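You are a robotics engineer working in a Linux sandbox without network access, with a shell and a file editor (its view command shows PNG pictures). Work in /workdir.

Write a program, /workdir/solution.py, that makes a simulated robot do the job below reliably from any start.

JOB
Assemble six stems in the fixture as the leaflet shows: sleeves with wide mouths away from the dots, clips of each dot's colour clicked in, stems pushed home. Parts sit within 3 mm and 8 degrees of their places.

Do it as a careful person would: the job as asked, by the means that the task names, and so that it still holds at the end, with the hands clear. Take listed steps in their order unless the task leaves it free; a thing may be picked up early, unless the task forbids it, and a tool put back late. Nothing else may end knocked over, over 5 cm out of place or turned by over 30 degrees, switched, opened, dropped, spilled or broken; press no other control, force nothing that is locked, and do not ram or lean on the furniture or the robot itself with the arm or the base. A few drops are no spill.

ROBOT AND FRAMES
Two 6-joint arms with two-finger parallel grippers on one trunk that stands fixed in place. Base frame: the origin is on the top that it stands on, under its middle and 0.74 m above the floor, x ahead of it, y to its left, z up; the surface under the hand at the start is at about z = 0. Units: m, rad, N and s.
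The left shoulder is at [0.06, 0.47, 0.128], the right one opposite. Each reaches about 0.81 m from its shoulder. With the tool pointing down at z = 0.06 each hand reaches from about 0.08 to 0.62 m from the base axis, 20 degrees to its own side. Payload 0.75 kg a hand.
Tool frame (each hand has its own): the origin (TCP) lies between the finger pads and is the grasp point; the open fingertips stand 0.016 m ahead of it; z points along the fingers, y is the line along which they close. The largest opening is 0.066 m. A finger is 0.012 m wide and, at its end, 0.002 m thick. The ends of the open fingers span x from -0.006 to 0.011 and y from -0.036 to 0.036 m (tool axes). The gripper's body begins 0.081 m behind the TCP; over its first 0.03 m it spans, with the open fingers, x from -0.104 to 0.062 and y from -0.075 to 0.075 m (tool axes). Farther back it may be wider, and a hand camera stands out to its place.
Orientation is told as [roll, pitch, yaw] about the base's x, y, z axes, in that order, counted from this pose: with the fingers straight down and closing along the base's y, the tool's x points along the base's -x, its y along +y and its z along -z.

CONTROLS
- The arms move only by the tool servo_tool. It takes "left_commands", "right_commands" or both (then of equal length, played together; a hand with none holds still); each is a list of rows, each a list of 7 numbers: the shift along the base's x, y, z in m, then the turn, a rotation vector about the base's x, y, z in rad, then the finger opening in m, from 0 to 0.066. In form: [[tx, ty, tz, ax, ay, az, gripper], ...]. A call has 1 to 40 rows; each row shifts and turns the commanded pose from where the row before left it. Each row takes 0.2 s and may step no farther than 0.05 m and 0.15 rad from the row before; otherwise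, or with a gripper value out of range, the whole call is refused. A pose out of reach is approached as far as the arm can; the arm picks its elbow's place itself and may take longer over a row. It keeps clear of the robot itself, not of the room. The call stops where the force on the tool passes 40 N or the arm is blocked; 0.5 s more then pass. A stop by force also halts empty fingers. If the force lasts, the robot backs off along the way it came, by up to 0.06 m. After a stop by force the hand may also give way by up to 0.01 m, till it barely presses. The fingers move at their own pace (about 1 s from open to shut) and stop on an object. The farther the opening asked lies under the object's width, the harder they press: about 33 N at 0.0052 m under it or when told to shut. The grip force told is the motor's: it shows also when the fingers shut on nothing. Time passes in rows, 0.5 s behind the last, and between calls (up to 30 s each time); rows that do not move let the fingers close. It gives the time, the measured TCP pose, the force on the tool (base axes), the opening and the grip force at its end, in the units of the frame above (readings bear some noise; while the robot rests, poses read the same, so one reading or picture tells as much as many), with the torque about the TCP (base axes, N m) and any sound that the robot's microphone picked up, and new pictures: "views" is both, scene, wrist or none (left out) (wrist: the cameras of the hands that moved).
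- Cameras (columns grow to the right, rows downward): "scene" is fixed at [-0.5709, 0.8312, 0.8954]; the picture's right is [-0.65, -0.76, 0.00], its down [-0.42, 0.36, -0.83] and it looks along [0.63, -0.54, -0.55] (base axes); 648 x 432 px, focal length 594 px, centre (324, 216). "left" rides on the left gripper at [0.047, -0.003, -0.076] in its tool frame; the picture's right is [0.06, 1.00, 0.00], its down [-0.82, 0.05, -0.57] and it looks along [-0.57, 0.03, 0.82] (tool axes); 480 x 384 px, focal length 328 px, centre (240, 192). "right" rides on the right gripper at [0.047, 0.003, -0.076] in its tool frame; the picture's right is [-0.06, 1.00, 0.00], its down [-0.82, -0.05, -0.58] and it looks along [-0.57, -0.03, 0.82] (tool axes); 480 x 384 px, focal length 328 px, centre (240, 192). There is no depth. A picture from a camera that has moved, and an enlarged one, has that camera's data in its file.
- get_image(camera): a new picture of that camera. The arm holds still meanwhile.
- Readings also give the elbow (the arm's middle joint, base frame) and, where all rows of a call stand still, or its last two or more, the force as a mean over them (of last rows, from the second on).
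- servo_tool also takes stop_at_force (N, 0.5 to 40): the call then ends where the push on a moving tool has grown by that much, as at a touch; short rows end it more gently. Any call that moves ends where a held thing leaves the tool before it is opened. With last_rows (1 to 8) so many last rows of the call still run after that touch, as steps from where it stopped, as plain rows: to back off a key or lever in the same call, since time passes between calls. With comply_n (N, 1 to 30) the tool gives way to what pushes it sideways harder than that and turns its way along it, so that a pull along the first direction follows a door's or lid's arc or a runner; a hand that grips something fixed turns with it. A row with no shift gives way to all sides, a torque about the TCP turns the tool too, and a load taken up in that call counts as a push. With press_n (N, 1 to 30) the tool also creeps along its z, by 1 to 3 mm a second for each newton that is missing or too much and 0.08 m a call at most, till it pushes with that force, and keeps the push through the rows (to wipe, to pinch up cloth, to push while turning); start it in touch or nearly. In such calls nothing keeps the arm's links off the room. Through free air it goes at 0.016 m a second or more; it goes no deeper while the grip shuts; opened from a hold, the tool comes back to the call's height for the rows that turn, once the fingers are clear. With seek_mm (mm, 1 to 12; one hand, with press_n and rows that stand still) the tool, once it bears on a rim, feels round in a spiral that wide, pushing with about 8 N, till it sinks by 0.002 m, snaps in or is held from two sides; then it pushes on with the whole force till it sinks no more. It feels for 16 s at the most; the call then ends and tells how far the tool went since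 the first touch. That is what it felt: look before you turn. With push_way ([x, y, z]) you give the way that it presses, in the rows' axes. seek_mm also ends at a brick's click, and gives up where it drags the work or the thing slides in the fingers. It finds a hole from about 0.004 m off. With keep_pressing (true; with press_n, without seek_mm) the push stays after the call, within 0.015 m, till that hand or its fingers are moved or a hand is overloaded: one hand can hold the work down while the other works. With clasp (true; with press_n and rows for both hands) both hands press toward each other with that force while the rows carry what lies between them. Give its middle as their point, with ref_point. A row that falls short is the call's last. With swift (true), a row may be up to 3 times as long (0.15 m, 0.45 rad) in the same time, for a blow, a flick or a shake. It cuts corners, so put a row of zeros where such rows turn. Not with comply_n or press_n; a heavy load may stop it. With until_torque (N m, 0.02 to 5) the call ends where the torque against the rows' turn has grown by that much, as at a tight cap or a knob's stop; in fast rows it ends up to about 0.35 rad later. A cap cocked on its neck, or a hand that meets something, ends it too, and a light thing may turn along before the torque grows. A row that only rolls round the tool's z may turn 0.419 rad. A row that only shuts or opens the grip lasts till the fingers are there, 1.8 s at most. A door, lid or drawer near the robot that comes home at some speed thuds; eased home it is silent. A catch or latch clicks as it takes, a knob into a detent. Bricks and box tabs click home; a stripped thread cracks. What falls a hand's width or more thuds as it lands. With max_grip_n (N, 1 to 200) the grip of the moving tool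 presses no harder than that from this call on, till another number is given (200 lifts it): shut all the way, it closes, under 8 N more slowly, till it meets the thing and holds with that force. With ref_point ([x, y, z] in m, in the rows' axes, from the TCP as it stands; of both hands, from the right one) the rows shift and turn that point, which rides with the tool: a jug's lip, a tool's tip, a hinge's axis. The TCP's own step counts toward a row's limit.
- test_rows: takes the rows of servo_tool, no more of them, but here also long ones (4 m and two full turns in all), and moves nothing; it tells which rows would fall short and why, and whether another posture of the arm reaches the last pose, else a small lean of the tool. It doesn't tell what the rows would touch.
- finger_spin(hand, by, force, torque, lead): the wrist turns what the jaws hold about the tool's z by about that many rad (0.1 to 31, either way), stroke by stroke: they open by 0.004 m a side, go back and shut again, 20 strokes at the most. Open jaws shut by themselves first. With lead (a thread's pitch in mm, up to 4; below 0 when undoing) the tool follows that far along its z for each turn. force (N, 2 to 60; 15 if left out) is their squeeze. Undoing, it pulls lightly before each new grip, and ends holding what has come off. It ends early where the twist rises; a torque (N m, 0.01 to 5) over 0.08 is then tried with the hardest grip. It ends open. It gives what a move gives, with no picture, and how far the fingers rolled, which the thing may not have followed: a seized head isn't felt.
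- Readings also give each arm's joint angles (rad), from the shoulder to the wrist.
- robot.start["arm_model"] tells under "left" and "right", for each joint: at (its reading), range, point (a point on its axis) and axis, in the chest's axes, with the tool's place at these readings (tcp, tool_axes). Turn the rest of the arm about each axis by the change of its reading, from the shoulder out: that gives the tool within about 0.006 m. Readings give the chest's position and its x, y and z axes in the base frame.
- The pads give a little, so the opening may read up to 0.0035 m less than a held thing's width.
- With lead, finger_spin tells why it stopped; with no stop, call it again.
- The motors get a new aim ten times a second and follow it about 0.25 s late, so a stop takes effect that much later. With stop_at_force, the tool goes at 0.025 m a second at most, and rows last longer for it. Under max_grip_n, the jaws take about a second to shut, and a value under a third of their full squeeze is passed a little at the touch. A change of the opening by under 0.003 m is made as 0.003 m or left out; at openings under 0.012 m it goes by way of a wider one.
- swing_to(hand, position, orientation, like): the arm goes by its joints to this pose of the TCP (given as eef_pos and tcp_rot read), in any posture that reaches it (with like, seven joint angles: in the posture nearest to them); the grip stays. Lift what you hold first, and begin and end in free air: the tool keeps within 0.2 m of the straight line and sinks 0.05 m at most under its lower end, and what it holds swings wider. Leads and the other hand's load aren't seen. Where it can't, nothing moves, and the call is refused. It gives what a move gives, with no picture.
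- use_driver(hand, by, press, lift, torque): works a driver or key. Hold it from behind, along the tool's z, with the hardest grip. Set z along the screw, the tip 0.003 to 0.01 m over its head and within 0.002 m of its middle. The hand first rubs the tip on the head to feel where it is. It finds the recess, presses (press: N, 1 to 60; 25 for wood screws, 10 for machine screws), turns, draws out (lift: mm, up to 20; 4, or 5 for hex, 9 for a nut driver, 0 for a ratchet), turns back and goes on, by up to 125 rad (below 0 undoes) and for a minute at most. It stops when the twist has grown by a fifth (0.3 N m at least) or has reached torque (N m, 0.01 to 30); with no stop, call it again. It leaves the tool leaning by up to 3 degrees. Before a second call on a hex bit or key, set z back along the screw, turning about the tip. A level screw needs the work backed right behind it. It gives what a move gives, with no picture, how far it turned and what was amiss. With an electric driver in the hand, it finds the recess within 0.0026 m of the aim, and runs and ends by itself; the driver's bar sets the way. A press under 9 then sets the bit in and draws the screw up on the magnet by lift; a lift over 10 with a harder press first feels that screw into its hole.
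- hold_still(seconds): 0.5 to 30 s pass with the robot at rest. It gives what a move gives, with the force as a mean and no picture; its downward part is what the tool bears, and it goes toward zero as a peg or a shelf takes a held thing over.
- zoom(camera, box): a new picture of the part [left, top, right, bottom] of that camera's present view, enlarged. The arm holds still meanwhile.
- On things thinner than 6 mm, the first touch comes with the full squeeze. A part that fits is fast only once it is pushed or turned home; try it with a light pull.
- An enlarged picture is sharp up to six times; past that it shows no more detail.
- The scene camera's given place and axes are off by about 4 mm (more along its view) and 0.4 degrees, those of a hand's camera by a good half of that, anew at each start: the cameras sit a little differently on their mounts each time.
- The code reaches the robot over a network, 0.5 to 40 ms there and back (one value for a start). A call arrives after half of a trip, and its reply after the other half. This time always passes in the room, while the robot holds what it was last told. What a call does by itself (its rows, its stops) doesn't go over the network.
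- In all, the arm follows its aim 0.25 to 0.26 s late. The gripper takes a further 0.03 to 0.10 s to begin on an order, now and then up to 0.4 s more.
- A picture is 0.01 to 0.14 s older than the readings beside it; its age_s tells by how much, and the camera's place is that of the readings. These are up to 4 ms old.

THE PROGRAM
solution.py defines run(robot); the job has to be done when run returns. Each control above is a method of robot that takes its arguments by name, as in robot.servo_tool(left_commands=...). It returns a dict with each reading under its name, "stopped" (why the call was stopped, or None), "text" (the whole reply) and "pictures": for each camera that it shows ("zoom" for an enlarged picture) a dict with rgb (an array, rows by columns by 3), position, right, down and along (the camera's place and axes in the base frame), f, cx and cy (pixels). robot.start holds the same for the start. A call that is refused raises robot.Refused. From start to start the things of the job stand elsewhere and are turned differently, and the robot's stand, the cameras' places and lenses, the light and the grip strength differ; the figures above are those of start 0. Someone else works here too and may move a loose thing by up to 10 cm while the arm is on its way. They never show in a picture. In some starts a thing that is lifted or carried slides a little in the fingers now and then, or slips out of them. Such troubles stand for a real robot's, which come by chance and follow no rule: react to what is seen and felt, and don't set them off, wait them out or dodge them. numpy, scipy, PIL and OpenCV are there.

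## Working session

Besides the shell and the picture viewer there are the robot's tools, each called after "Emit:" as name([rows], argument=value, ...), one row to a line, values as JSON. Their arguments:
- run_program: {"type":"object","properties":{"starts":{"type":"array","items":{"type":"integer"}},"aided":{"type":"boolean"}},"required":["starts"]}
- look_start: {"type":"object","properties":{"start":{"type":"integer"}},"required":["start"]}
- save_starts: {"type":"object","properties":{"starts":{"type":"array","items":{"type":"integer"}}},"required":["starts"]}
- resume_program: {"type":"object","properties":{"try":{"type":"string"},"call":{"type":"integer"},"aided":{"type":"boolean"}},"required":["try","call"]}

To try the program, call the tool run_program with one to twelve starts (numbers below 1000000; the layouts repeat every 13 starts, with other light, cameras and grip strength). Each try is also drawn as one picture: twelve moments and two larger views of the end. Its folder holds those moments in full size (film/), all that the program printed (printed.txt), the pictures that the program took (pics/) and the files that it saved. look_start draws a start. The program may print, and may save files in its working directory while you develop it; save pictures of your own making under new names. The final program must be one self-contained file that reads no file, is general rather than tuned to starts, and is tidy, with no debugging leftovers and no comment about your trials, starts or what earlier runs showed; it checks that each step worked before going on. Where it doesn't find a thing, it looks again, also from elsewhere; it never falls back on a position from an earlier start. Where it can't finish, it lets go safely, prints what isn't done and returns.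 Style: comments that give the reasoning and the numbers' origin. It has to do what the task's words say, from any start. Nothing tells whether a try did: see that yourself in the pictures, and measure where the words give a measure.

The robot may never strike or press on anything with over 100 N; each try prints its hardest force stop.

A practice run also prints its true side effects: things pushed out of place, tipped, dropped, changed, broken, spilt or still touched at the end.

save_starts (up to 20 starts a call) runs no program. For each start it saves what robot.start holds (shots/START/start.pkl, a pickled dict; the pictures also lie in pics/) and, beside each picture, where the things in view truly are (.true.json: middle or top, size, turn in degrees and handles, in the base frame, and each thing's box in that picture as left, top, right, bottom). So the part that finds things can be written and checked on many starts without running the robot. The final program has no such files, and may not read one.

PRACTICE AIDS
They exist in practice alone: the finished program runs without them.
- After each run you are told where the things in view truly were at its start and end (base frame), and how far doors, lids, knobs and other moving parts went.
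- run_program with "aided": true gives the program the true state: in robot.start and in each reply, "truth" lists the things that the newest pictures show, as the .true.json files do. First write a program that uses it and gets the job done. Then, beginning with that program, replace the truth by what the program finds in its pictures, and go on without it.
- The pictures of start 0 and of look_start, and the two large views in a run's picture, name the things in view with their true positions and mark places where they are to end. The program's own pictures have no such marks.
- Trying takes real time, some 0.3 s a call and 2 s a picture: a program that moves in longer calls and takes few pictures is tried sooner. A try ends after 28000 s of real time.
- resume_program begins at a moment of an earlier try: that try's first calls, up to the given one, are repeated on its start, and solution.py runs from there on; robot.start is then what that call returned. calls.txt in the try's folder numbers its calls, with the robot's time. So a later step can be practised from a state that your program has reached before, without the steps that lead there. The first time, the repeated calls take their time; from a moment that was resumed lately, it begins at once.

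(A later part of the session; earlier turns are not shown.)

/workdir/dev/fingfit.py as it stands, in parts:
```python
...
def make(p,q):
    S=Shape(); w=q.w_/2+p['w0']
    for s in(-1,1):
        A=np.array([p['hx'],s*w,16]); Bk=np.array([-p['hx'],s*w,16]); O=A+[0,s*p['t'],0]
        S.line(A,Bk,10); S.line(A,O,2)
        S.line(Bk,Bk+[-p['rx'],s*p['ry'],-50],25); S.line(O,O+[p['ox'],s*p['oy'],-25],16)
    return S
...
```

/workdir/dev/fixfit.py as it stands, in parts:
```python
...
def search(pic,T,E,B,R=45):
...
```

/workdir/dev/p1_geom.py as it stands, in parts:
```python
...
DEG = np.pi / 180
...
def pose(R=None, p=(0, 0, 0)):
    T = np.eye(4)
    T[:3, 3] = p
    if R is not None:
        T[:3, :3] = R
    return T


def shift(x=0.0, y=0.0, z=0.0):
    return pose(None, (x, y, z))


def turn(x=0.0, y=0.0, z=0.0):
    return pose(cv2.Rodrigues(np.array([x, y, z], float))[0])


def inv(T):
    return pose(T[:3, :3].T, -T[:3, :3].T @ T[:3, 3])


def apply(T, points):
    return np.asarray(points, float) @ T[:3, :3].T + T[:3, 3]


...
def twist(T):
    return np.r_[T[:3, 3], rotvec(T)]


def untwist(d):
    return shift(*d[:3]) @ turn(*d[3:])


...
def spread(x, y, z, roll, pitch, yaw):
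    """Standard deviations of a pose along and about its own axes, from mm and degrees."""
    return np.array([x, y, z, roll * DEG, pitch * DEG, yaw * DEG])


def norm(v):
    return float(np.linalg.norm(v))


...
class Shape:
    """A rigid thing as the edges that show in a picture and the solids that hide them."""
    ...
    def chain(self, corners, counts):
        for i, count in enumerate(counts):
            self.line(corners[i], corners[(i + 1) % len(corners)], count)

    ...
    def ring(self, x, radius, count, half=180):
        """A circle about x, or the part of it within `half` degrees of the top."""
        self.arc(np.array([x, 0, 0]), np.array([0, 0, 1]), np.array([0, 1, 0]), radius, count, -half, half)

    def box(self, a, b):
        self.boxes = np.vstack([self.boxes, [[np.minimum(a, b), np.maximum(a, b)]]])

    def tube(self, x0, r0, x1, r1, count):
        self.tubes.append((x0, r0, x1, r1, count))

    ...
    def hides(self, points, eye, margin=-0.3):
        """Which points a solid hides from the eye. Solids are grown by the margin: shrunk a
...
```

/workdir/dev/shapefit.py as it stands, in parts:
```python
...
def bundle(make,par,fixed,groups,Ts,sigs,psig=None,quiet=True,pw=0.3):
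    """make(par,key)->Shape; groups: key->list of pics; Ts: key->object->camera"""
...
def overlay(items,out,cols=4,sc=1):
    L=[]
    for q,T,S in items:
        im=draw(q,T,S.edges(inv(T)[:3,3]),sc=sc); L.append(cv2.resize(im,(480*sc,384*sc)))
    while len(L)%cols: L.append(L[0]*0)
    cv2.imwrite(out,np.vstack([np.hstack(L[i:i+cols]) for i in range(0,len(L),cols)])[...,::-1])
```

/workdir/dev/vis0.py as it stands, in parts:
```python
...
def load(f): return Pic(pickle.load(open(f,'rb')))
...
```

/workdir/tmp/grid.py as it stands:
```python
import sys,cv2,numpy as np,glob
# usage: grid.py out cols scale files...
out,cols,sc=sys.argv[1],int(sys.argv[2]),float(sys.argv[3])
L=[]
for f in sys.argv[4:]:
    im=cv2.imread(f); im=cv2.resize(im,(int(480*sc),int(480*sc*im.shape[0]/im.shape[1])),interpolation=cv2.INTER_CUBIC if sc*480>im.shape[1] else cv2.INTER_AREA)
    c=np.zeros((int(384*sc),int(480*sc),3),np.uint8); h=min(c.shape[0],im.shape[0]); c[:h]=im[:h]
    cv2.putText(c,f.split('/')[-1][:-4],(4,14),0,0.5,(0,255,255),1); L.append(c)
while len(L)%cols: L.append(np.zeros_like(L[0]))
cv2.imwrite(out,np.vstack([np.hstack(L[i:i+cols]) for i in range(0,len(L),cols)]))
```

View /workdir/tmp/a.png

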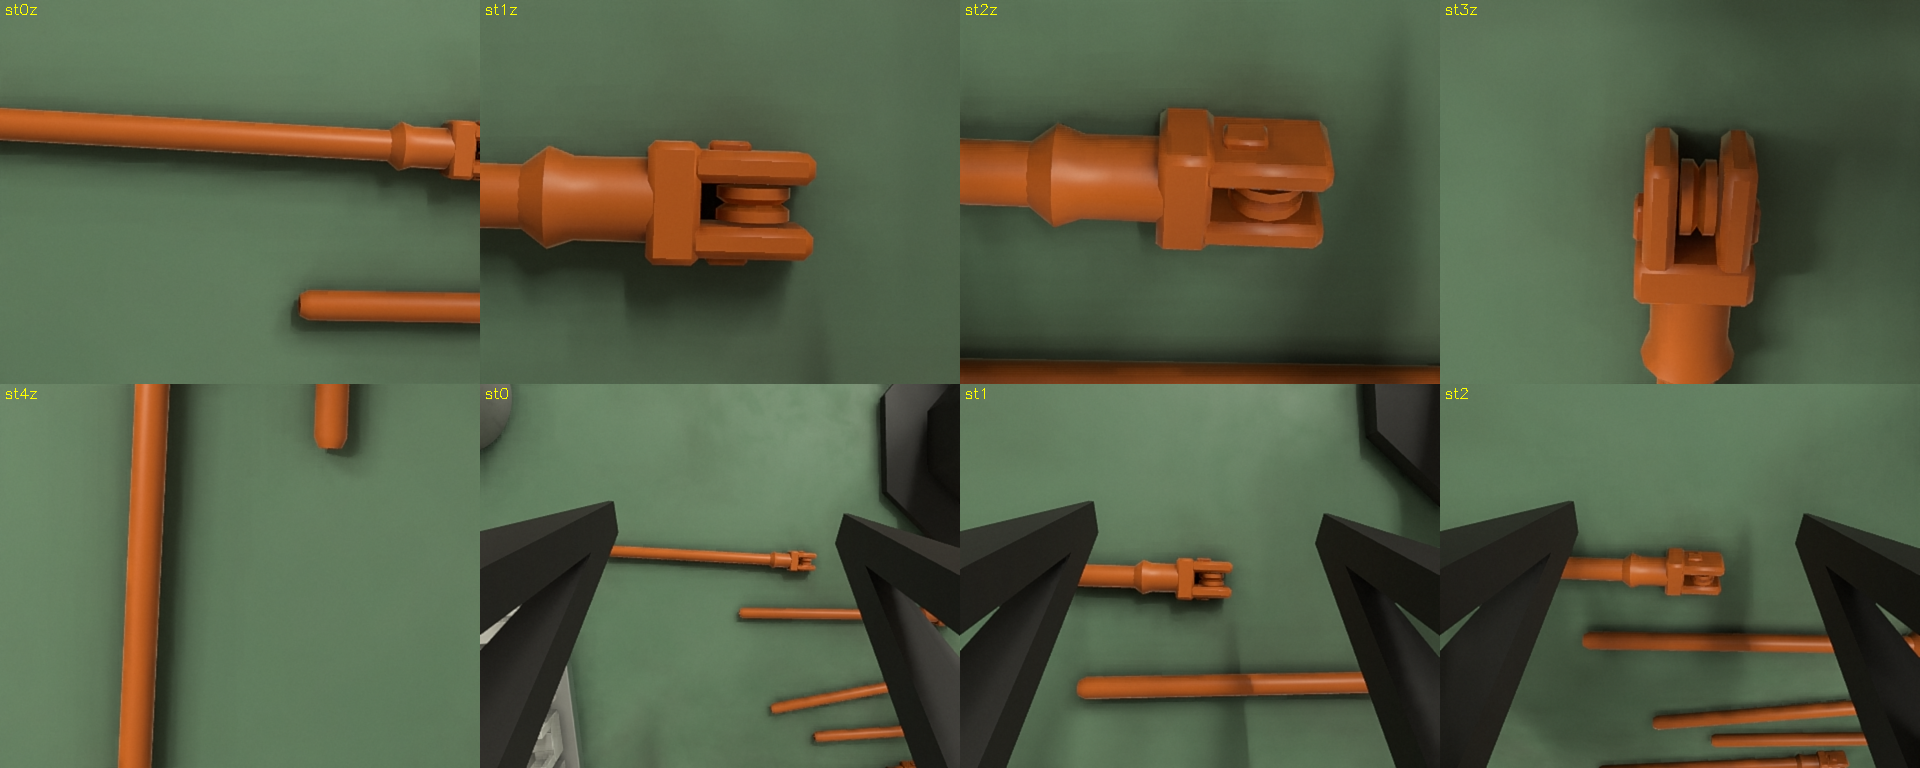

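View /workdir/tmp/b.png

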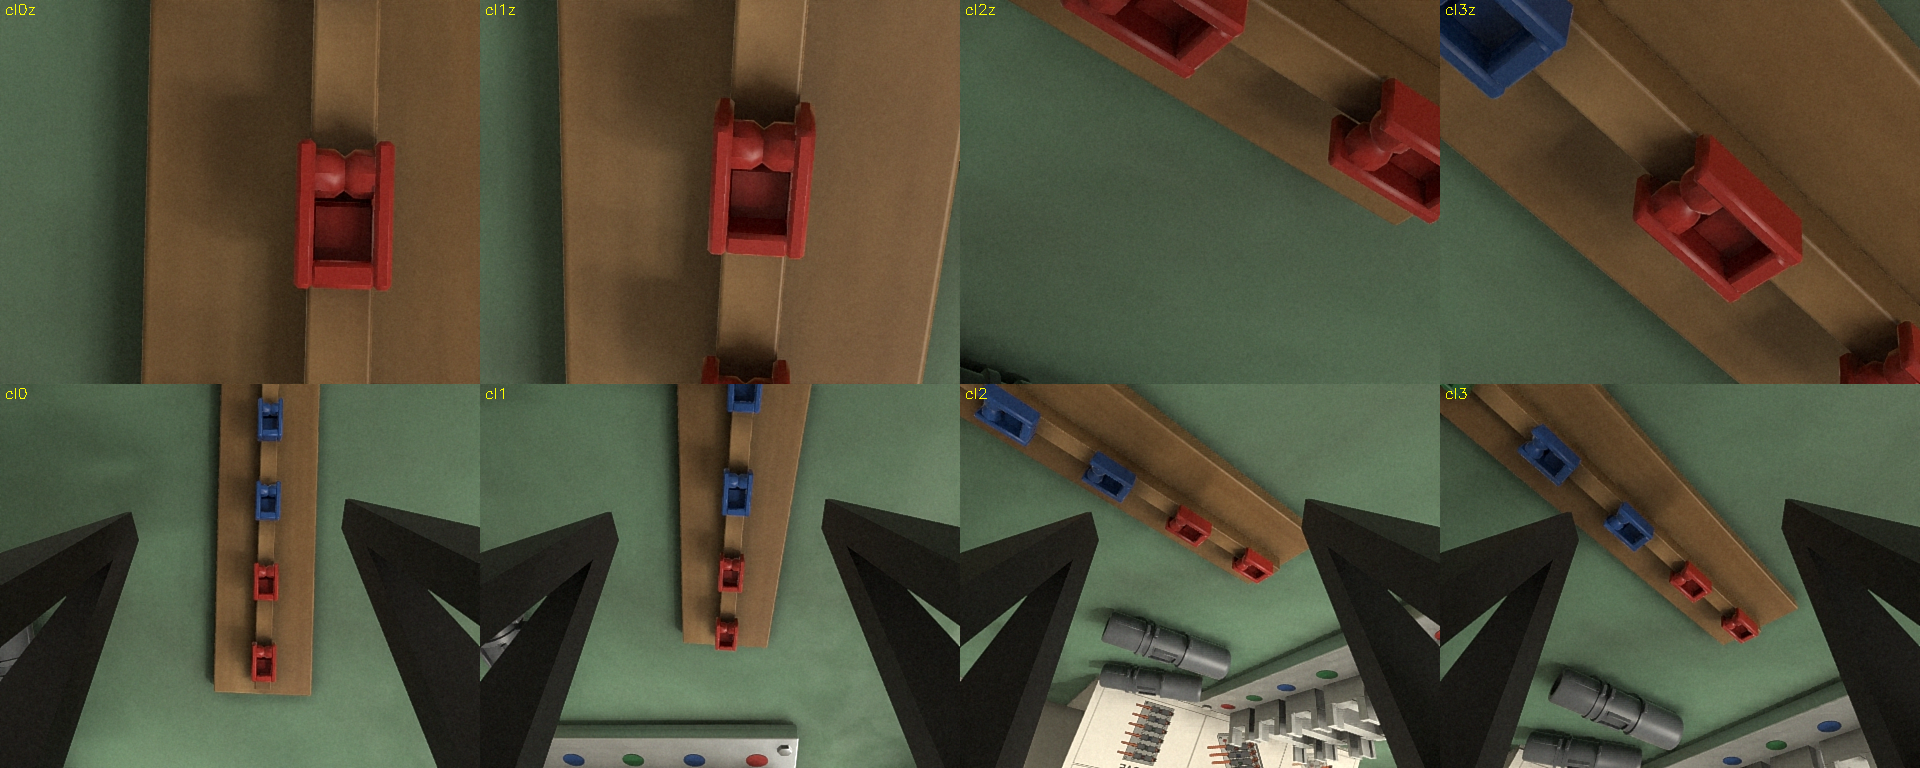

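View /workdir/tmp/leafb.png

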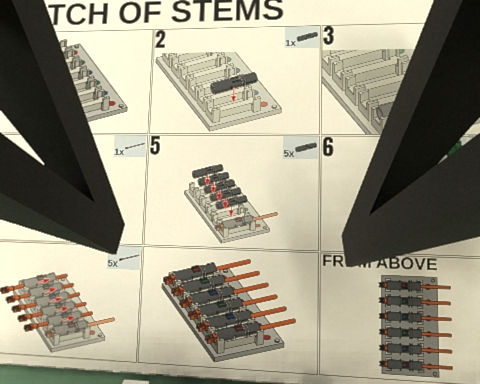

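```bash
cd /workdir; python3 tmp/grid.py tmp/a.png 4 1 runs/007_start7/rg{66,45,25,11,00}.png runs/007_start7/lg{66,25,11}.png; cat dev/fingfit.py; python3 -c "
import pickle
d=pickle.load(open('runs/007_start7/rg25.pkl','rb')); print({k:v for k,v in d.items() if k not in('rgb','truth')})"
```

```text
from shapefit import *
def make(p,q):
    S=Shape(); w=q.w_/2+p['w0']
    for s in(-1,1):
        A=np.array([p['hx'],s*w,16]); Bk=np.array([-p['hx'],s*w,16]); O=A+[0,s*p['t'],0]
        S.line(A,Bk,10); S.line(A,O,2)
        S.line(Bk,Bk+[-p['rx'],s*p['ry'],-50],25); S.line(O,O+[p['ox'],s*p['oy'],-25],16)
    return S
G={};Ts={}
for h in('left','right'):
    Mn=pose(Rotation.from_rotvec(np.radians([-28.1,-26.43,83.63] if h=='left' else [-26.86,-28.55,90.23])).as_matrix(),[47,-2.76 if h=='left' else 2.76,-75.5])
    for i in range(13):
        if i==7: G[h,i]=[load(f'runs/007_start7/{h[0]}g{g}.pkl') for g in(66,45,25,11)]
        else:
            s=pickle.load(open(f'shots/{i}/start.pkl','rb')); q=Pic(s['pictures'][h]); q.d['state']=s; G[h,i]=[q]
        for q in G[h,i]: q.w_=q.d['state'][h+'_gripper_width']*1000
        Ts[h,i]=inv(Mn)
T0=dict(Ts)
print([q.w_ for q in G['left',7]])
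par=dict(w0=0,hx=6,t=1,rx=17,ry=1,ox=6,oy=10)
par=bundle(make,par,[],G,Ts,[3,3,2,2,1.5,1,1,.5,.5,.3,.3,.2],psig=spread(5,5,5,.3,.3,.3))
for k in G: print(k,(inv(Ts[k])-inv(T0[k]))[:3,3].round(2),(rotvec(inv(T0[k])@Ts[k])/DEG).round(2))
overlay([(q,Ts[k],make(par,q)) for k in [('left',7),('right',7)] for q in G[k]],'tmp/a.png')
{'position': array([ 0.2836, -0.2991,  0.2771]), 'right': array([0.0768, 0.997 , 0.0094]), 'down': array([ 0.8172, -0.0683,  0.5722]), 'along': array([ 0.5711, -0.0364, -0.8201]), 'f': 328.4, 'cx': 240.0, 'cy': 192.0, 'age_s': 0.039, 'state': {'stopped': None, 'clock': 77.0, 'left_eef_pos': [0.3963, 0.4683, 0.2822], 'left_tcp_rot': [-0.002, 0.019, -0.002], 'left_force': [0.5, -0.3, -0.2], 'left_torque': [0.0, -0.01, -0.01], 'left_gripper_width': 0.0659, 'left_grasp_force': 0.1, 'left_joint angles': [0.003, -0.049, 0.0, 1.449, 0.002, 1.763, 0.002], 'left_elbow': [0.1049, 0.47, 0.431], 'right_eef_pos': [0.3291, -0.3022, 0.2028], 'right_tcp_rot': [0.01, 0.003, -0.016], 'right_force': [4.3, 3.0, 1.3], 'right_torque': [-0.01, 0.1, -0.07], 'right_gripper_width': 0.025, 'right_grasp_force': 0.0, 'right_joint angles': [0.55, -0.136, 0.0, 1.81, 0.01, 1.468, 0.565], 'right_elbow': [0.0762, -0.4601, 0.4328], 'chest position': [0.0, 0.0001, 0.1278], 'chest axes': [[1.0, 0.0, 0.0], [0.0, 1.0, 0.0], [0.0, 0.0, 1.0]], 'truth': [{'name': 'large grey sleeve', 'centre': [0.34, -0.191, 0.013], 'size': [0.102, 0.034, 0.025], 'yaw': -87.0, 'tilt': 0, 'foot_top_z': [0.0, 0.025]}, {'name': 'thick orange stem', 'centre': [0.214, 0.333, 0.006], 'size': [0.216, 0.017, 0.013], 'yaw': -96.0, 'tilt': 1, 'foot_top_z': [-0.002, 0.013]}, {'name': 'large grey sleeve', 'centre': [0.303, -0.414, 0.013], 'size': [0.102, 0.034, 0.025], 'yaw': 54.0, 'tilt': 0, 'foot_top_z': [0.0, 0.025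]}, {'name': 'thick orange stem', 'centre': [0.147, 0.191, 0.006], 'size': [0.216, 0.017, 0.013], 'yaw': -97.0, 'tilt': 1, 'foot_top_z': [-0.002, 0.013]}, {'name': 'large grey sleeve', 'centre': [0.426, -0.428, 0.013], 'size': [0.102, 0.034, 0.025], 'yaw': 1.0, 'tilt': 0, 'foot_top_z': [0.0, 0.025]}, {'name': 'thick orange stem', 'centre': [0.291, 0.358, 0.006], 'size': [0.216, 0.017, 0.013], 'yaw': -86.0, 'tilt': 1, 'foot_top_z': [-0.002, 0.013]}, {'name': 'large grey sleeve', 'centre': [-0.004, -0.236, 0.013], 'size': [0.102, 0.034, 0.025], 'yaw': 74.0, 'tilt': 0, 'foot_top_z': [0.0, 0.025]}, {'name': 'thick orange stem', 'centre': [0.34, 0.399, 0.006], 'size': [0.216, 0.017, 0.013], 'yaw': -94.0, 'tilt': 1, 'foot_top_z': [-0.002, 0.013]}, {'name': 'large grey sleeve', 'centre': [0.432, -0.166, 0.013], 'size': [0.102, 0.034, 0.025], 'yaw': -64.0, 'tilt': 0, 'foot_top_z': [0.0, 0.025]}, {'name': 'thick orange stem', 'centre': [0.385, 0.297, 0.006], 'size': [0.216, 0.017, 0.013], 'yaw': -89.0, 'tilt': 1, 'foot_top_z': [-0.002, 0.013]}, {'name': 'large grey sleeve', 'centre': [0.473, -0.281, 0.013], 'size': [0.102, 0.034, 0.025], 'yaw': -168.0, 'tilt': 0, 'foot_top_z': [0.0, 0.025]}, {'name': 'thick orange stem', 'centre': [0.489, 0.413, 0.006], 'size': [0.216, 0.017, 0.013], 'yaw': -91.0, 'tilt': 1, 'foot_top_z': [-0.002, 0.013]}, {'name': 'red clip', 'centre': [0.211, -0.205, 0.02], 'size': [0.017, 0.011, 0.008], 'yaw': -96.0, 'tilt': 0, 'foot_top_z': [0.016, 0.024]}, {'name': 'blue clip', 'centre': [0.203, -0.281, 0.02], 'size': [0.017, 0.011, 0.008], 'yaw': -96.0, 'tilt': 0, 'foot_top_z': [0.016, 0.024]}, {'name': 'green clip', 'centre': [0.194, -0.357, 0.02], 'size': [0.017, 0.011, 0.008], 'yaw': -96.0, 'tilt': 0, 'foot_top_z': [0.016, 0.024]}, {'name': 'blue clip',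 'centre': [0.198, -0.319, 0.02], 'size': [0.017, 0.011, 0.008], 'yaw': -96.0, 'tilt': 0, 'foot_top_z': [0.016, 0.024]}], 'arm_model': {'left': {'at': [0.00611, -0.04957, 0.0, 1.44897, -0.00209, 1.76296, 0.00314], 'range': [[-3.05433, 3.05433], [-1.81514, 1.22173], [0.0, 0.0], [0.03491, 3.10669], [-3.05433, 3.05433], [-1.8326, 2.19911], [-3.05433, 3.05433]], 'point': [[0.06, 0.47, -0.048], [0.06, 0.47, 0.0], [0.06, 0.47, 0.0], [0.1046, 0.4697, 0.3026], [0.3017, 0.4685, 0.3367], [0.4002, 0.4679, 0.3537], [0.398, 0.4682, 0.249]], 'axis': [[0.0, 0.0, -1.0], [0.006, 1.0, 0.0], [0.0, 0.0, 0.0], [0.006, 1.0, 0.0], [-0.9854, 0.006, -0.1704], [0.0057, 1.0, 0.002], [0.0209, -0.0021, 0.9998]], 'slides': [False, False, False, False, False, False, False], 'tcp': [0.3961, 0.4684, 0.154], 'tool_axes': [[-0.9998, 0.0018, 0.0201], [0.0018, 1.0, 0.0021], [-0.0201, 0.0021, -0.9998]]}, 'right': {'at': [0.38118, -0.41591, 0.0, 1.77849, 0.00087, 1.79629, 0.38013], 'range': [[-3.05433, 3.05433], [-1.81514, 1.22173], [0.0, 0.0], [0.03491, 3.10669], [-3.05433, 3.05433], [-1.8326, 2.19911], [-3.05433, 3.05433]], 'point': [[0.06, -0.47, -0.048], [0.06, -0.47, 0.0], [0.06, -0.47, 0.0], [-0.0019, -0.4948, 0.2985], [0.1797, -0.422, 0.3398], [0.2705, -0.3856, 0.3605], [0.2688, -0.3862, 0.2558]], 'axis': [[0.0, 0.0, 1.0], [-0.3721, 0.9282, 0.0], [0.0, 0.0, 0.0], [-0.3721, 0.9282, 0.0], [0.9082, 0.364, 0.2066], [-0.3722, 0.9281, 0.0009], [-0.0164, -0.0057, -0.9999]], 'slides': [False, False, False, False, False, False, False], 'tcp': [0.2673, -0.3867, 0.1608], 'tool_axes': [[-0.9999, -0.0005, 0.0156], [-0.0005, 1.0, -0.0056], [-0.0156, -0.0057, -0.9999]]}}, "right joints allow a turn about the tool's z of": [2.443, -3.491], 'right hand out of reach, approached as far as the arm can': "row 5 (row 5: the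 arm would meet the robot's body; short by 0.011 m and 0.087 rad)", 'left_mean force': [0.19, -0.01, -0.17], 'right_mean force': [4.37, 3.36, 1.3]}}
```

View /workdir/tmp/a.png

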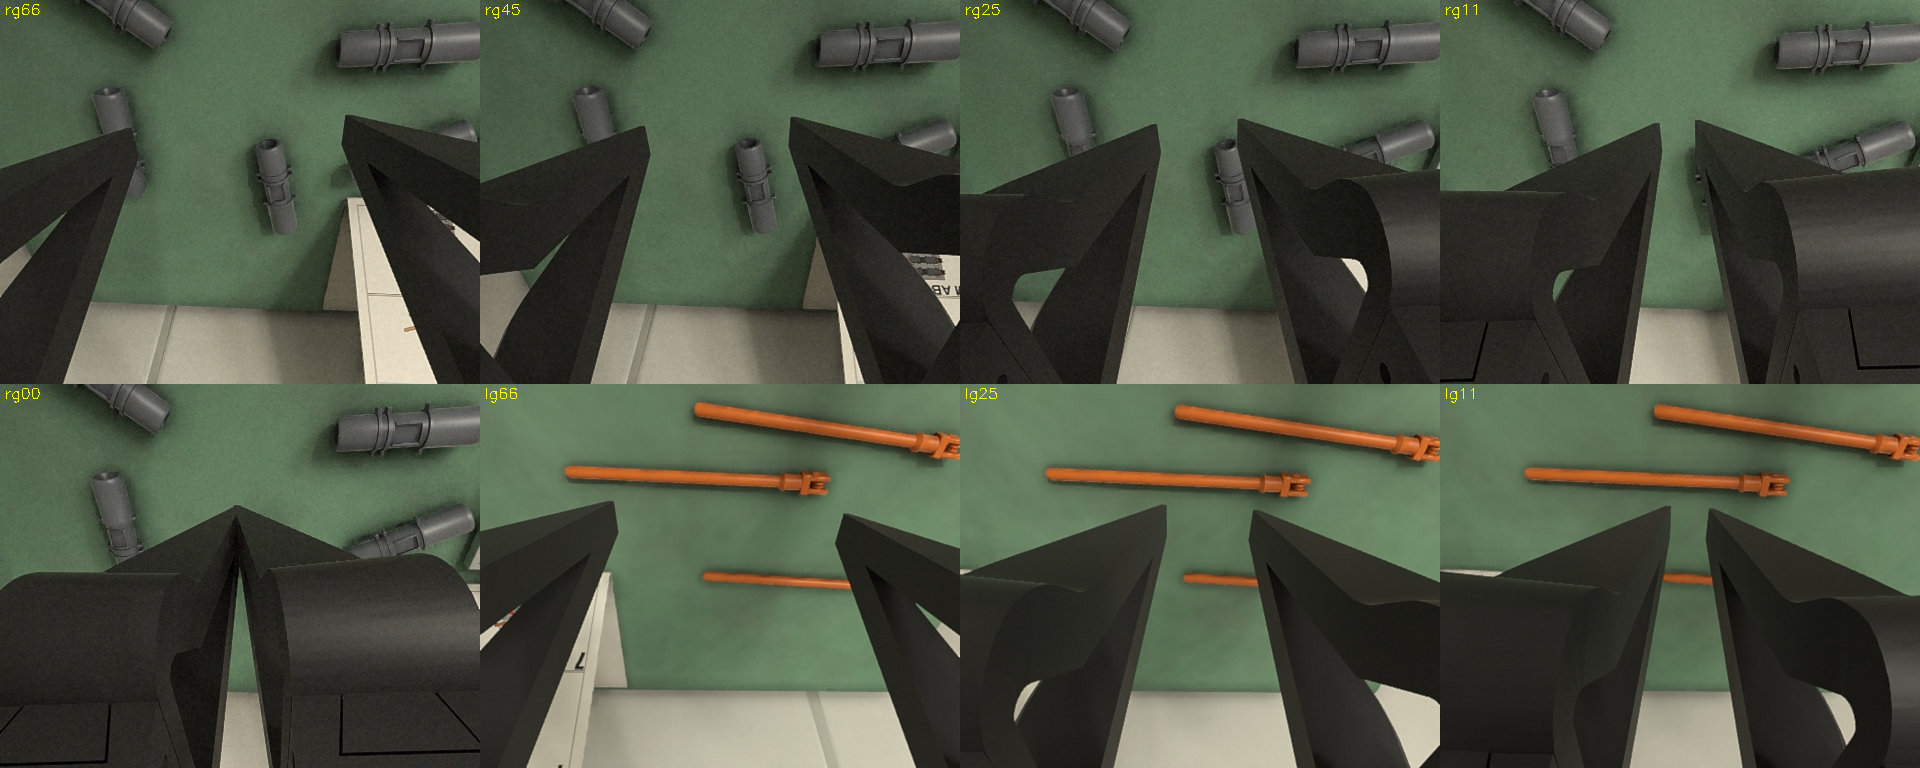

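```bash
cd /workdir; cat > dev/p2_vision.py <<'EOF'

# ----------------------------------------------------------------------------- pictures

class Picture:
    """A hand camera's picture. Points given to it are in the camera's own frame."""

    def __init__(self, data):
        self.rgb = np.asarray(data["rgb"])
        self.f = data["f"]
        self.centre = np.array([data["cx"], data["cy"]]) - 0.5
        self.size = np.array(self.rgb.shape[1::-1])
        # In logarithms a contrast does not depend on how bright the light is; the offset
        # keeps the grain of dark parts from counting as contrast.
        self.log = cv2.GaussianBlur(np.log(self.rgb.astype(np.float32) + 20), (0, 0), 0.7)
        self.free = np.ones(self.rgb.shape[:2], np.uint8)
        self._maps = None

    def project(self, points):
        return points[..., :2] / np.maximum(points[..., 2:], 1) * self.f + self.centre

    def rays(self, pixels):
        flat = (np.asarray(pixels, float) - self.centre) / self.f
        return np.concatenate([flat, np.ones_like(flat[..., :1])], -1)

    def cover(self, polygon):
        """Leave out what lies behind this polygon, and 3 px of blur round it."""
        corners = np.round(self.project(polygon)).astype(np.int32)
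        cv2.fillPoly(self.free, [corners], 0)
        cv2.polylines(self.free, [corners], True, 0, 6)

    def shows(self, pixels):
        i = np.clip(np.round(pixels).astype(int), 0, self.size - 1)
        return (i > 2).all(-1) & (i < self.size - 3).all(-1) & (self.free[i[..., 1], i[..., 0]] > 0)

    def edge_maps(self):
        """For eight directions, how surely each pixel lies on an edge with that normal."""
        if self._maps is None:
            gx, gy = cv2.Sobel(self.log, -1, 1, 0) / 8, cv2.Sobel(self.log, -1, 0, 1) / 8
            xx, xy, yy = (gx * gx).mean(2), (gx * gy).mean(2), (gy * gy).mean(2)
            self._maps = []
            for a in np.arange(8) * np.pi / 4:
                swing = (xx - yy) / 2 * np.float32(np.cos(a)) + xy * np.float32(np.sin(a))
                across, along = (np.sqrt(np.maximum((xx + yy) / 2 + s * swing, 0)) for s in (1, -1))
                excess = np.maximum(across - along, 0) ** 2
                self._maps.append(excess / (excess + np.float32(FAINT ** 2)) * self.free)
        return self._maps

    def nearest_edges(self, pixels, normals, sigma):
        """How far along each normal the likeliest edge lies, and how likely it is."""
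        reach = np.ceil(2.5 * sigma) + 1
        steps = np.arange(-reach - 1, reach + 1.01, 0.5)
        line = pixels[:, None] + normals[:, None] * steps[:, None]
        beside = normals[:, None, ::-1] * [-1, 1]
        profile = sum(cv2.remap(self.log, (line + s * beside).astype(np.float32), None, cv2.INTER_LINEAR,
                                borderMode=cv2.BORDER_REPLICATE) for s in (-1.5, 0, 1.5)) / 3
        slope = np.sqrt((((profile[:, 4:] - profile[:, :-4]) / 2) ** 2).mean(2))
        before, here, after = slope[:, :-2], slope[:, 1:-1], slope[:, 2:]
        offsets = steps[3:-3] + 0.25 * (before - after) / np.minimum(before - 2 * here + after, -1e-9)
        peaks = (here >= before) & (here > after) & (here > FAINT / 3) & self.shows(line[:, 3:-3])
        likely = peaks * here ** 2 / (here ** 2 + FAINT ** 2) * np.exp(-0.5 * (offsets / sigma).clip(-9, 9) ** 2)
        best = np.arange(len(pixels)), likely.argmax(1)
        return np.where(likely[best] > 0, offsets[best], 0), likely[best]


FAINT = 0.03        # a slope of 3 % per pixel is half believed to be an edge: thrice the grain


class Match:
    """Fits a shape's edges to a picture, starting from a guess of its pose in the camera.

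    The guess comes with a covariance along the shape's own axes. Blockers are other things
    (shape, pose in the camera) that may hide parts of it. Afterwards `pose` is the result,
    `information` what the picture alone tells about it, `score` the share of the edges in
    view that are there, and `seen` their number."""

    def __init__(self, picture, shape, guess, covariance, blockers=()):
        self.picture, self.shape, self.blockers = picture, shape, blockers
        self.guess, self.covariance = guess, covariance
        self.pose, self.information, self.score, self.seen, self.merit = guess, np.zeros((6, 6)), 0.0, 0, -np.inf
        for start, sigma in self._starts():
            self._refine(start, sigma)

    def _view(self, T):
        """The edge points in sight: pixels, normals, and the pixels' derivatives by a twist."""
        edges = self.shape.edges(inv(T)[:3, 3])
        points = apply(T, edges[:, :3])
        keep = points[:, 2] > 20
        for shape, place in self.blockers:
            keep &= ~shape.hides(apply(inv(place), points), inv(place)[:3, 3], 0.7)
        edges, points = edges[keep], points[keep]
        pixels = self.picture.project(points)
        lens = np.concatenate([np.tile(np.eye(2), (len(points), 1, 1)), -points[:, :2, None] / points[:, 2:, None]], 2)
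        by_shift = lens @ T[:3, :3] * (self.picture.f / points[:, 2, None, None])
        tangents = (by_shift @ edges[:, 3:, None])[..., 0]
        normals = tangents[:, ::-1] * [1, -1] / (np.linalg.norm(tangents, axis=1, keepdims=True) + 1e-9)
        return pixels, normals, np.concatenate([by_shift, np.cross(edges[:, None, :3], by_shift)], 2)

    def _starts(self):
        """Where the guess is looser than an edge search can span, try a grid of poses within
        2.5 sigma, each at every shift in the picture, and start from the best few."""
        pixels, normals, slopes = self._view(self.guess)
        inside = self.picture.shows(pixels)
        if inside.sum() < 10:
            return []
        root = np.linalg.cholesky(self.covariance)
        slopes = slopes[inside] @ root
        across = (normals[inside, None] @ slopes)[:, 0]
        if norm(across) / np.sqrt(len(across)) < 1.2:
            return [(self.guess, 2.0)]
        shifting = slopes.mean(0)
        others = np.linalg.svd(shifting)[2][2:].T
        _, sizes, modes = np.linalg.svd(across @ others / np.sqrt(len(across)), full_matrices=False)
        pitch = 2.0
        while np.prod(2 * np.floor(2.5 * sizes / pitch) + 1) > 130:
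            pitch *= 1.1
        axes = [np.arange(-np.floor(2.5 * s / pitch), np.floor(2.5 * s / pitch) + 1) * pitch / max(s, 1e-9) for s in sizes]
        grid = np.stack(np.meshgrid(*axes), -1).reshape(-1, 4)
        grid = grid[np.linalg.norm(grid, axis=1) < 3] @ modes @ others.T
        reach = int(min(3 * np.linalg.norm(shifting, axis=1).max() + 2, 60))
        maps = [np.pad(cv2.GaussianBlur(m, (0, 0), 0.5 * pitch), 2 * reach) for m in self.picture.edge_maps()]
        moves = np.stack(np.meshgrid(*[np.arange(-reach, reach + 1)] * 2), -1) @ np.linalg.pinv(shifting).T
        found = []
        for deviation in grid:
            pixels, normals, _ = self._view(self.guess @ untwist(root @ deviation))
            kinds = np.round(np.arctan2(normals[:, 1], normals[:, 0]) * 8 / np.pi).astype(int) % 8
            near = ((pixels > -reach) & (pixels < self.picture.size + reach - 1)).all(1)
            stride = near.sum() // 250 + 1
            votes = np.zeros(moves.shape[:2], np.float32)
            for (u, v), kind in zip(np.round(pixels[near][::stride]).astype(int) + reach, kinds[near][::stride]):
                votes += maps[kind][v:v + 2 * reach + 1, u:u + 2 * reach + 1]
            votes *= stride * np.exp(-0.01 * ((moves + deviation) ** 2).sum(2))
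            best = np.unravel_index(votes.argmax(), votes.shape)
            found.append((votes[best], deviation + moves[best]))
        found.sort(key=lambda item: -item[0])
        return [(self.guess @ untwist(root @ deviation), 1.2 * pitch) for _, deviation in found[:4]]

    def _refine(self, T, first_sigma):
        """Gauss-Newton steps on the edges' offsets, with an ever narrower search."""
        stiffness = np.linalg.inv(self.covariance)
        for sigma in np.r_[np.geomspace(first_sigma, 1.0, 6), 1.0, 1.0]:
            pixels, normals, slopes = self._view(T)
            inside = self.picture.shows(pixels)
            if inside.sum() < 10:
                return
            offsets, likely = self.picture.nearest_edges(pixels[inside], normals[inside], sigma)
            rows = (normals[inside, None] @ slopes[inside])[:, 0]
            deviation, step = twist(inv(self.guess) @ T), np.zeros(6)
            # Neighbouring points err alike, so together they count as 60 at most, of 0.4 px each.
            trust = likely * min(1, 60 / len(rows)) / 0.4 ** 2
            for _ in range(3):
                weights = trust / (1 + ((offsets - rows @ step) / (0.7 * sigma)) ** 2)
                information = rows.T * weights @ rows
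                step = np.linalg.solve(information + stiffness, rows.T @ (weights * offsets) - stiffness @ deviation)
            T = T @ untwist(step)
        merit = likely.sum() * likely.mean() * np.exp(-0.005 * deviation @ stiffness @ deviation)
        if merit > self.merit:
            self.pose, self.information, self.merit = T, information, merit
            self.score, self.seen = likely.mean(), len(likely)
EOF
cat > dev/parts.py <<'EOF'
import sys; sys.path.insert(0,'dev')
from shapefit import *
exec(open('dev/p2_vision.py').read())
def sleeve(p,q=None):
    S=Shape(); g=p.get
    S.tube(-51,g('rw')-g('c'),-51+g('c'),g('rw'),1); S.tube(-51+g('c'),g('rw'),g('xs'),g('rw'),14)
    S.tube(g('xs'),g('rm'),g('p0'),g('rm'),2); S.tube(g('p1'),g('rm'),g('b1'),g('rm'),0)
    S.tube(g('b1'),g('rn'),51-g('c'),g('rn'),10); S.tube(51-g('c'),g('rn'),51,g('rn')-g('c'),1)
    S.box((g('p0'),-8,-8),(g('p1'),8,g('pf')))
    S.ring(-51,g('rw')-g('c'),24); S.ring(51,g('rn')-g('c'),24); S.ring(-51,g('mw'),20); S.ring(51,g('mn'),20)
    S.ring(g('xs'),g('rw'),14,80); S.ring(g('xs'),g('rm'),10,70)
    for a,b in((g('a0'),g('a1')),(g('b0'),g('b1'))):
        S.tube(a,g('rr'),b,g('rr'),0); S.ring(a,g('rr'),12,75); S.ring(b,g('rr'),12,75)
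    for s in(-1,1):
        for a,b,y,z in((g('a0'),g('a1'),g('ly'),g('lz')),(g('b0'),g('b1'),g('ly'),g('lz')),(g('c0'),g('c1'),g('my'),g('mz'))):
            S.box((a,0,-z),(b,s*y,z)); S.chain([(a,s*13,z),(a,s*y,z),(b,s*y,z),(b,s*13,z)],[2,2,2])
            for x in(a,b): S.chain([(x,s*y,z),(x,s*y,-z),(x,s*13,-z)],[2,2])
        S.box((g('p0'),s*g('pi'),0),(g('p1'),s*g('po'),g('pz')))
        S.chain([(g('p0'),s*g('pi'),g('pz')),(g('p1'),s*g('pi'),g('pz')),(g('p1'),s*g('po'),g('pz')),(g('p0'),s*g('po'),g('pz'))],[8,1,8,1])
        S.line((g('p0'),s*g('pi'),g('pf')),(g('p1'),s*g('pi'),g('pf')),6)
    for x in(g('p0'),g('p1')):
        S.ring(x,g('rm'),6,30); S.line((x,-g('pi'),g('pf')),(x,g('pi'),g('pf')),5)
    return S
SL=dict(rw=12.5,c=1.3,xs=-10.5,rm=11,p0=-5.4,p1=13,a0=15,a1=18,b0=21.5,b1=24.5,rn=11.2,pf=7.5,mw=8.5,mn=7.5,rr=12.8,ly=16.5,lz=3,c0=-12.5,c1=-10,my=17,mz=3,pi=6,po=7.7,pz=11)
def stem(p,q=None):
    S=Shape(); g=p.get
    S.tube(108,g('rt'),108-g('ct'),g('r'),1); S.tube(108-g('ct'),g('r'),g('x0'),g('r'),45); S.ring(108,g('rt'),10)
    S.tube(g('x0'),g('r'),g('x1'),g('rb'),2); S.tube(g('x1'),g('rb'),g('x2'),g('rn'),2); S.tube(g('x2'),g('rn'),g('x3'),g('rn'),4)
    S.ring(g('x1'),g('rb'),8,90)
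    for (a,b,y0,y1,z),n in(((g('x3'),g('x4'),-g('cy'),g('cy'),g('cz')),[2,6,2,6]),((g('x4'),-108,g('fi'),g('fo'),g('fz')),[5,2,5]),((g('x4'),-108,-g('fi'),-g('fo'),g('fz')),[5,2,5])):
        S.box((a,y0,-z),(b,y1,z))
        for s in(-1,1): S.chain([(a,y0,s*z),(b,y0,s*z),(b,y1,s*z),(a,y1,s*z)],n)
        for y in(y0,y1): S.line((b,y,-z),(b,y,z),3)
    for s in(-1,1): S.line((g('x3'),s*g('cy'),-g('cz')),(g('x3'),s*g('cy'),g('cz')),3)
    return S
ST=dict(rt=2.7,ct=2,r=4.3,x0=-68,x1=-72,x2=-75,x3=-86,x4=-92.5,rb=6.5,rn=5.5,cy=8,cz=6,fi=2.8,fo=7,fz=5)
def clip(p,q=None):
    S=Shape(); g=p.get; L,W,H,wi,xb=g('L'),g('W'),g('H'),g('wi'),g('xb')
    S.box((-L,-W,-H),(xb,W,H)); S.box((-L,-W,-H),(g('xf'),W,g('zf')))
    S.chain([(L,wi,H),(L,W,H),(-L,W,H),(-L,-W,H),(L,-W,H),(L,-wi,H),(xb,-wi,H),(xb,wi,H)],[1,10,7,10,1,8,5,8])
    S.line((-L,-W,-H),(-L,W,-H),7)
    for s in(-1,1):
        S.box((-L,s*wi,-H),(L,s*W,H)); S.chain([(-L,s*W,H),(-L,s*W,-H),(L,s*W,-H),(L,s*W,H)],[4,10,4]); S.chain([(L,s*W,-H),(L,s*wi,-H),(L,s*wi,H)],[1,4])
    return S
CL=dict(L=8.5,W=5.5,H=3.8,wi=3.6,xb=-5.5,xf=2,zf=-1)
def finger_cover(q,mount,w):
    for s in(-1,1):
        P=np.array([(-23,7,-70),(-5,0,0),(5,0,0),(5,1.8,0),(14,21,-44),(15,70,-44),(-23,70,-70)],float); P[:,1]=s*(P[:,1]+w/2)
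        q.cover(apply(inv(mount),P))
def MN(h): return pose(Rotation.from_rotvec(np.radians([-28.1,-26.43,83.63] if h=='left' else [-26.86,-28.55,90.23])).as_matrix(),[43.2,-2.76 if h=='left' else 2.76,-91.5])
def init(name,shape,X,h):
    a=load(f'runs/005_start7/{name}.pkl'); z=load(f'runs/005_start7/{name}z.pkl'); P=Picture(a.d); finger_cover(P,MN(h),66); Z=Picture(z.d); finger_cover(Z,MN(h),66)
    a.mask=P.free==0; z.mask=Z.free==0
    T=inv(a.T)@X
    A=np.array([twist(inv(T)@untwist(d*1e-3)@T)*1e3 for d in np.eye(6)]).T
    C=A@np.diag(spread(5,5,4,3,3,3)**2)@A.T
    t=time.time(); m=Match(P,shape,T,C); print(name,round(m.score,2),m.seen,round(time.time()-t,2),twist(inv(T)@m.pose).round(2))
    return [a,z],m.pose
import time
if __name__=='__main__':
    W=lambda x,y,z,a: shift(x,y,z)@turn(z=a*DEG)
    if sys.argv[1]=='sl': make,par,items,h=sleeve,SL,{**{f'sl{i}':W(340,-191,12.5,-87) for i in range(4)},'sl4':W(473,-281,12.5,-168),'sl5':W(426,-428,12.5,1)},'right'
    if sys.argv[1]=='st': make,par,items,h=stem,ST,{f'st{i}':W(147,191,5.5,-97) for i in range(5)},'left'
    if sys.argv[1]=='cl': make,par,items,h=clip,CL,{f'cl{i}':W(207,-243,20,-96) for i in range(4)},'right'
    G={};Ts={}
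    for k,X in items.items(): G[k],Ts[k]=init(k,make(par),X,h)
    par=bundle(make,par,['L'],G,Ts,[1,.8,.6,.5,.4,.3,.3,.25,.2],psig=spread(5,5,5,5,5,5))
    pickle.dump((par,Ts),open(f'tmp/{sys.argv[1]}.pkl','wb'))
    overlay([(G[k][1],Ts[k],make(par)) for k in G],'tmp/a.png',cols=3,sc=1)
EOF
python3 dev/parts.py sl
```

```text
sl0 0.62 297 0.11 [-5.6  -4.79 -5.52 -0.03  0.03 -0.04]
sl1 0.58 292 0.1 [-6.29 -1.85 -1.87  0.    0.01 -0.05]
sl2 0.6 248 0.1 [ 9.5  -7.32 -9.63 -0.02  0.04 -0.08]
sl3 0.67 290 0.08 [ 3.57 12.95  9.87 -0.01  0.02 -0.09]
sl4 0.66 296 0.08 [ 4.69  3.95  2.54 -0.06 -0.03 -0.08]
sl5 0.57 274 0.11 [-2.95 -3.36  0.12  0.06  0.01 -0.07]
med 0.14 rw=13.42(0.02), c=1.30(0.03), xs=-11.22(0.04), rm=11.83(0.03), p0=-6.58(0.04), p1=12.19(0.05), a0=14.50(0.04), a1=17.08(0.04), b0=21.02(0.04), b1=23.97(0.03), rn=12.14(0.02), pf=8.86(0.04), mw=9.76(0.05), mn=8.17(0.03), rr=13.63(0.03), ly=16.58(0.03), lz=3.27(0.03), c0=-14.02(0.04), c1=-11.40(0.04), my=16.70(0.03), mz=3.28(0.04), pi=6.44(0.02), po=8.24(0.02), pz=10.81(0.04)
```

View /workdir/tmp/a.png

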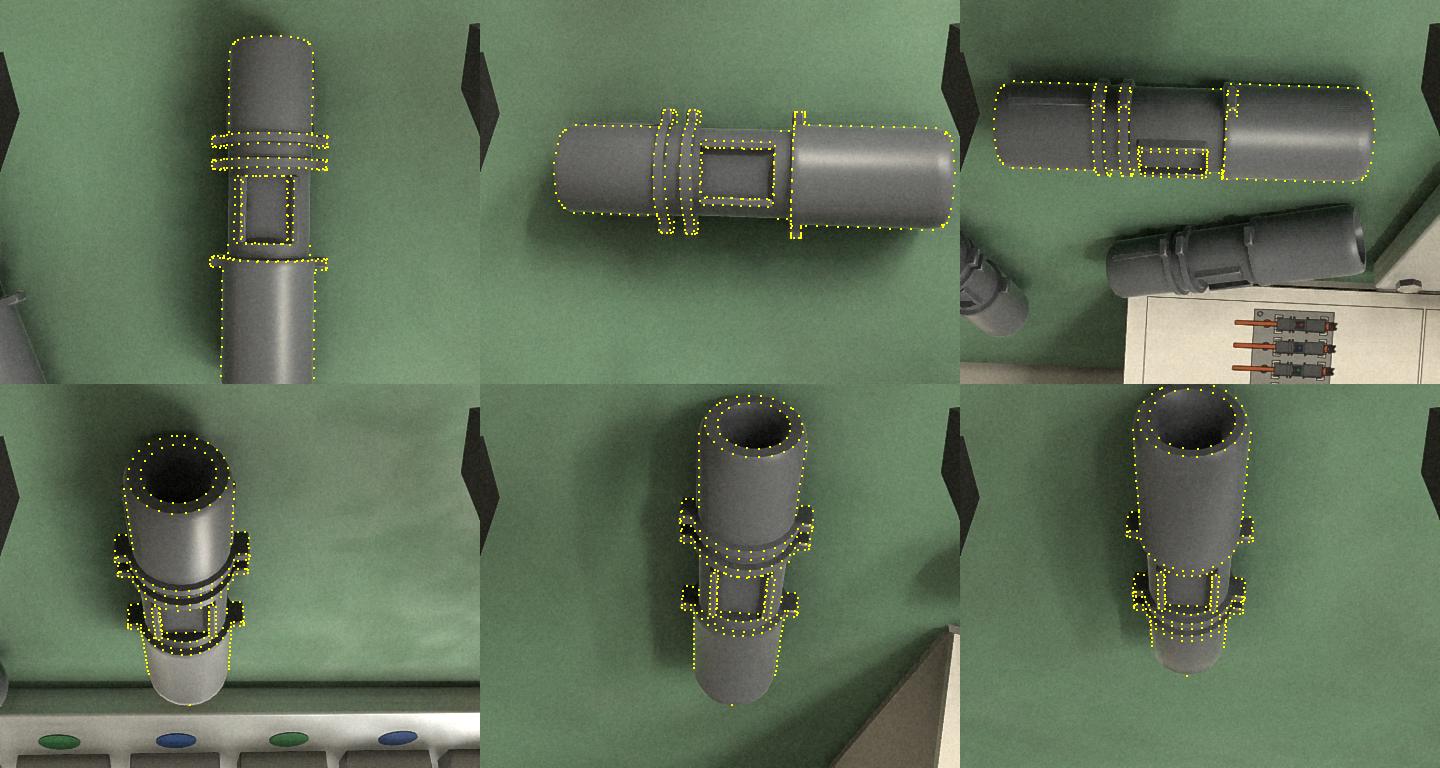

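```bash
cd /workdir; sed -i "s/    S.ring(g('xs'),g('rw'),14,80)/    S.ring(-51+g('c'),g('rw'),24); S.ring(51-g('c'),g('rn'),24); S.ring(g('xs'),g('rw'),14,80)/" dev/parts.py; python3 dev/parts.py sl | tail -1; python3 dev/parts.py st; cp tmp/a.png tmp/b.png; python3 dev/parts.py cl
```

```text
med 0.14 rw=13.37(0.02), c=1.32(0.02), xs=-11.11(0.04), rm=11.54(0.03), p0=-6.49(0.04), p1=12.49(0.05), a0=14.62(0.04), a1=17.12(0.04), b0=21.66(0.04), b1=23.95(0.04), rn=11.82(0.02), pf=8.66(0.05), mw=8.27(0.08), mn=7.93(0.03), rr=13.25(0.03), ly=16.48(0.03), lz=3.49(0.03), c0=-13.77(0.06), c1=-11.20(0.05), my=16.36(0.03), mz=3.20(0.05), pi=6.43(0.02), po=8.22(0.03), pz=10.88(0.05)
st0 0.76 175 0.08 [ 14.74 -11.76  18.56  -0.03  -0.03  -0.01]
st1 0.67 115 0.07 [ 6.73 -1.74 18.94 -0.02 -0.04  0.01]
st2 0.72 107 0.07 [ -1.52 -13.77  11.16   0.    -0.02  -0.01]
st3 0.72 161 0.1 [-1.95 -2.42 19.04 -0.02 -0.07  0.01]
st4 0.66 200 0.08 [  5.02 -16.12   3.14  -0.05   0.02  -0.01]
med 0.13 rt=0.22(0.26), ct=2.00(1.33), r=4.44(0.02), x0=-68.83(0.20), x1=-72.28(0.17), x2=-75.86(0.19), x3=-85.81(0.11), x4=-92.91(0.08), rb=6.99(0.04), rn=5.81(0.03), cy=8.23(0.04), cz=5.00(0.04), fi=2.88(0.02), fo=7.25(0.04), fz=4.79(0.03)
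cl0 0.81 84 0.03 [-1.   -7.49 -6.53 -0.02  0.01 -0.08]
cl1 0.66 86 0.03 [-1.35 -2.36  0.73  0.01 -0.03 -0.04]
cl2 0.76 83 0.03 [  3.48  -1.25 -12.     0.01   0.04  -0.08]
cl3 0.8 82 0.03 [-0.74 -0.73 -7.37  0.02  0.03 -0.1 ]
med 0.19 W=5.39(0.01), H=3.46(0.03), wi=3.70(0.01), xb=-5.36(0.02), xf=2.00(1.33), zf=-1.00(1.33)
```

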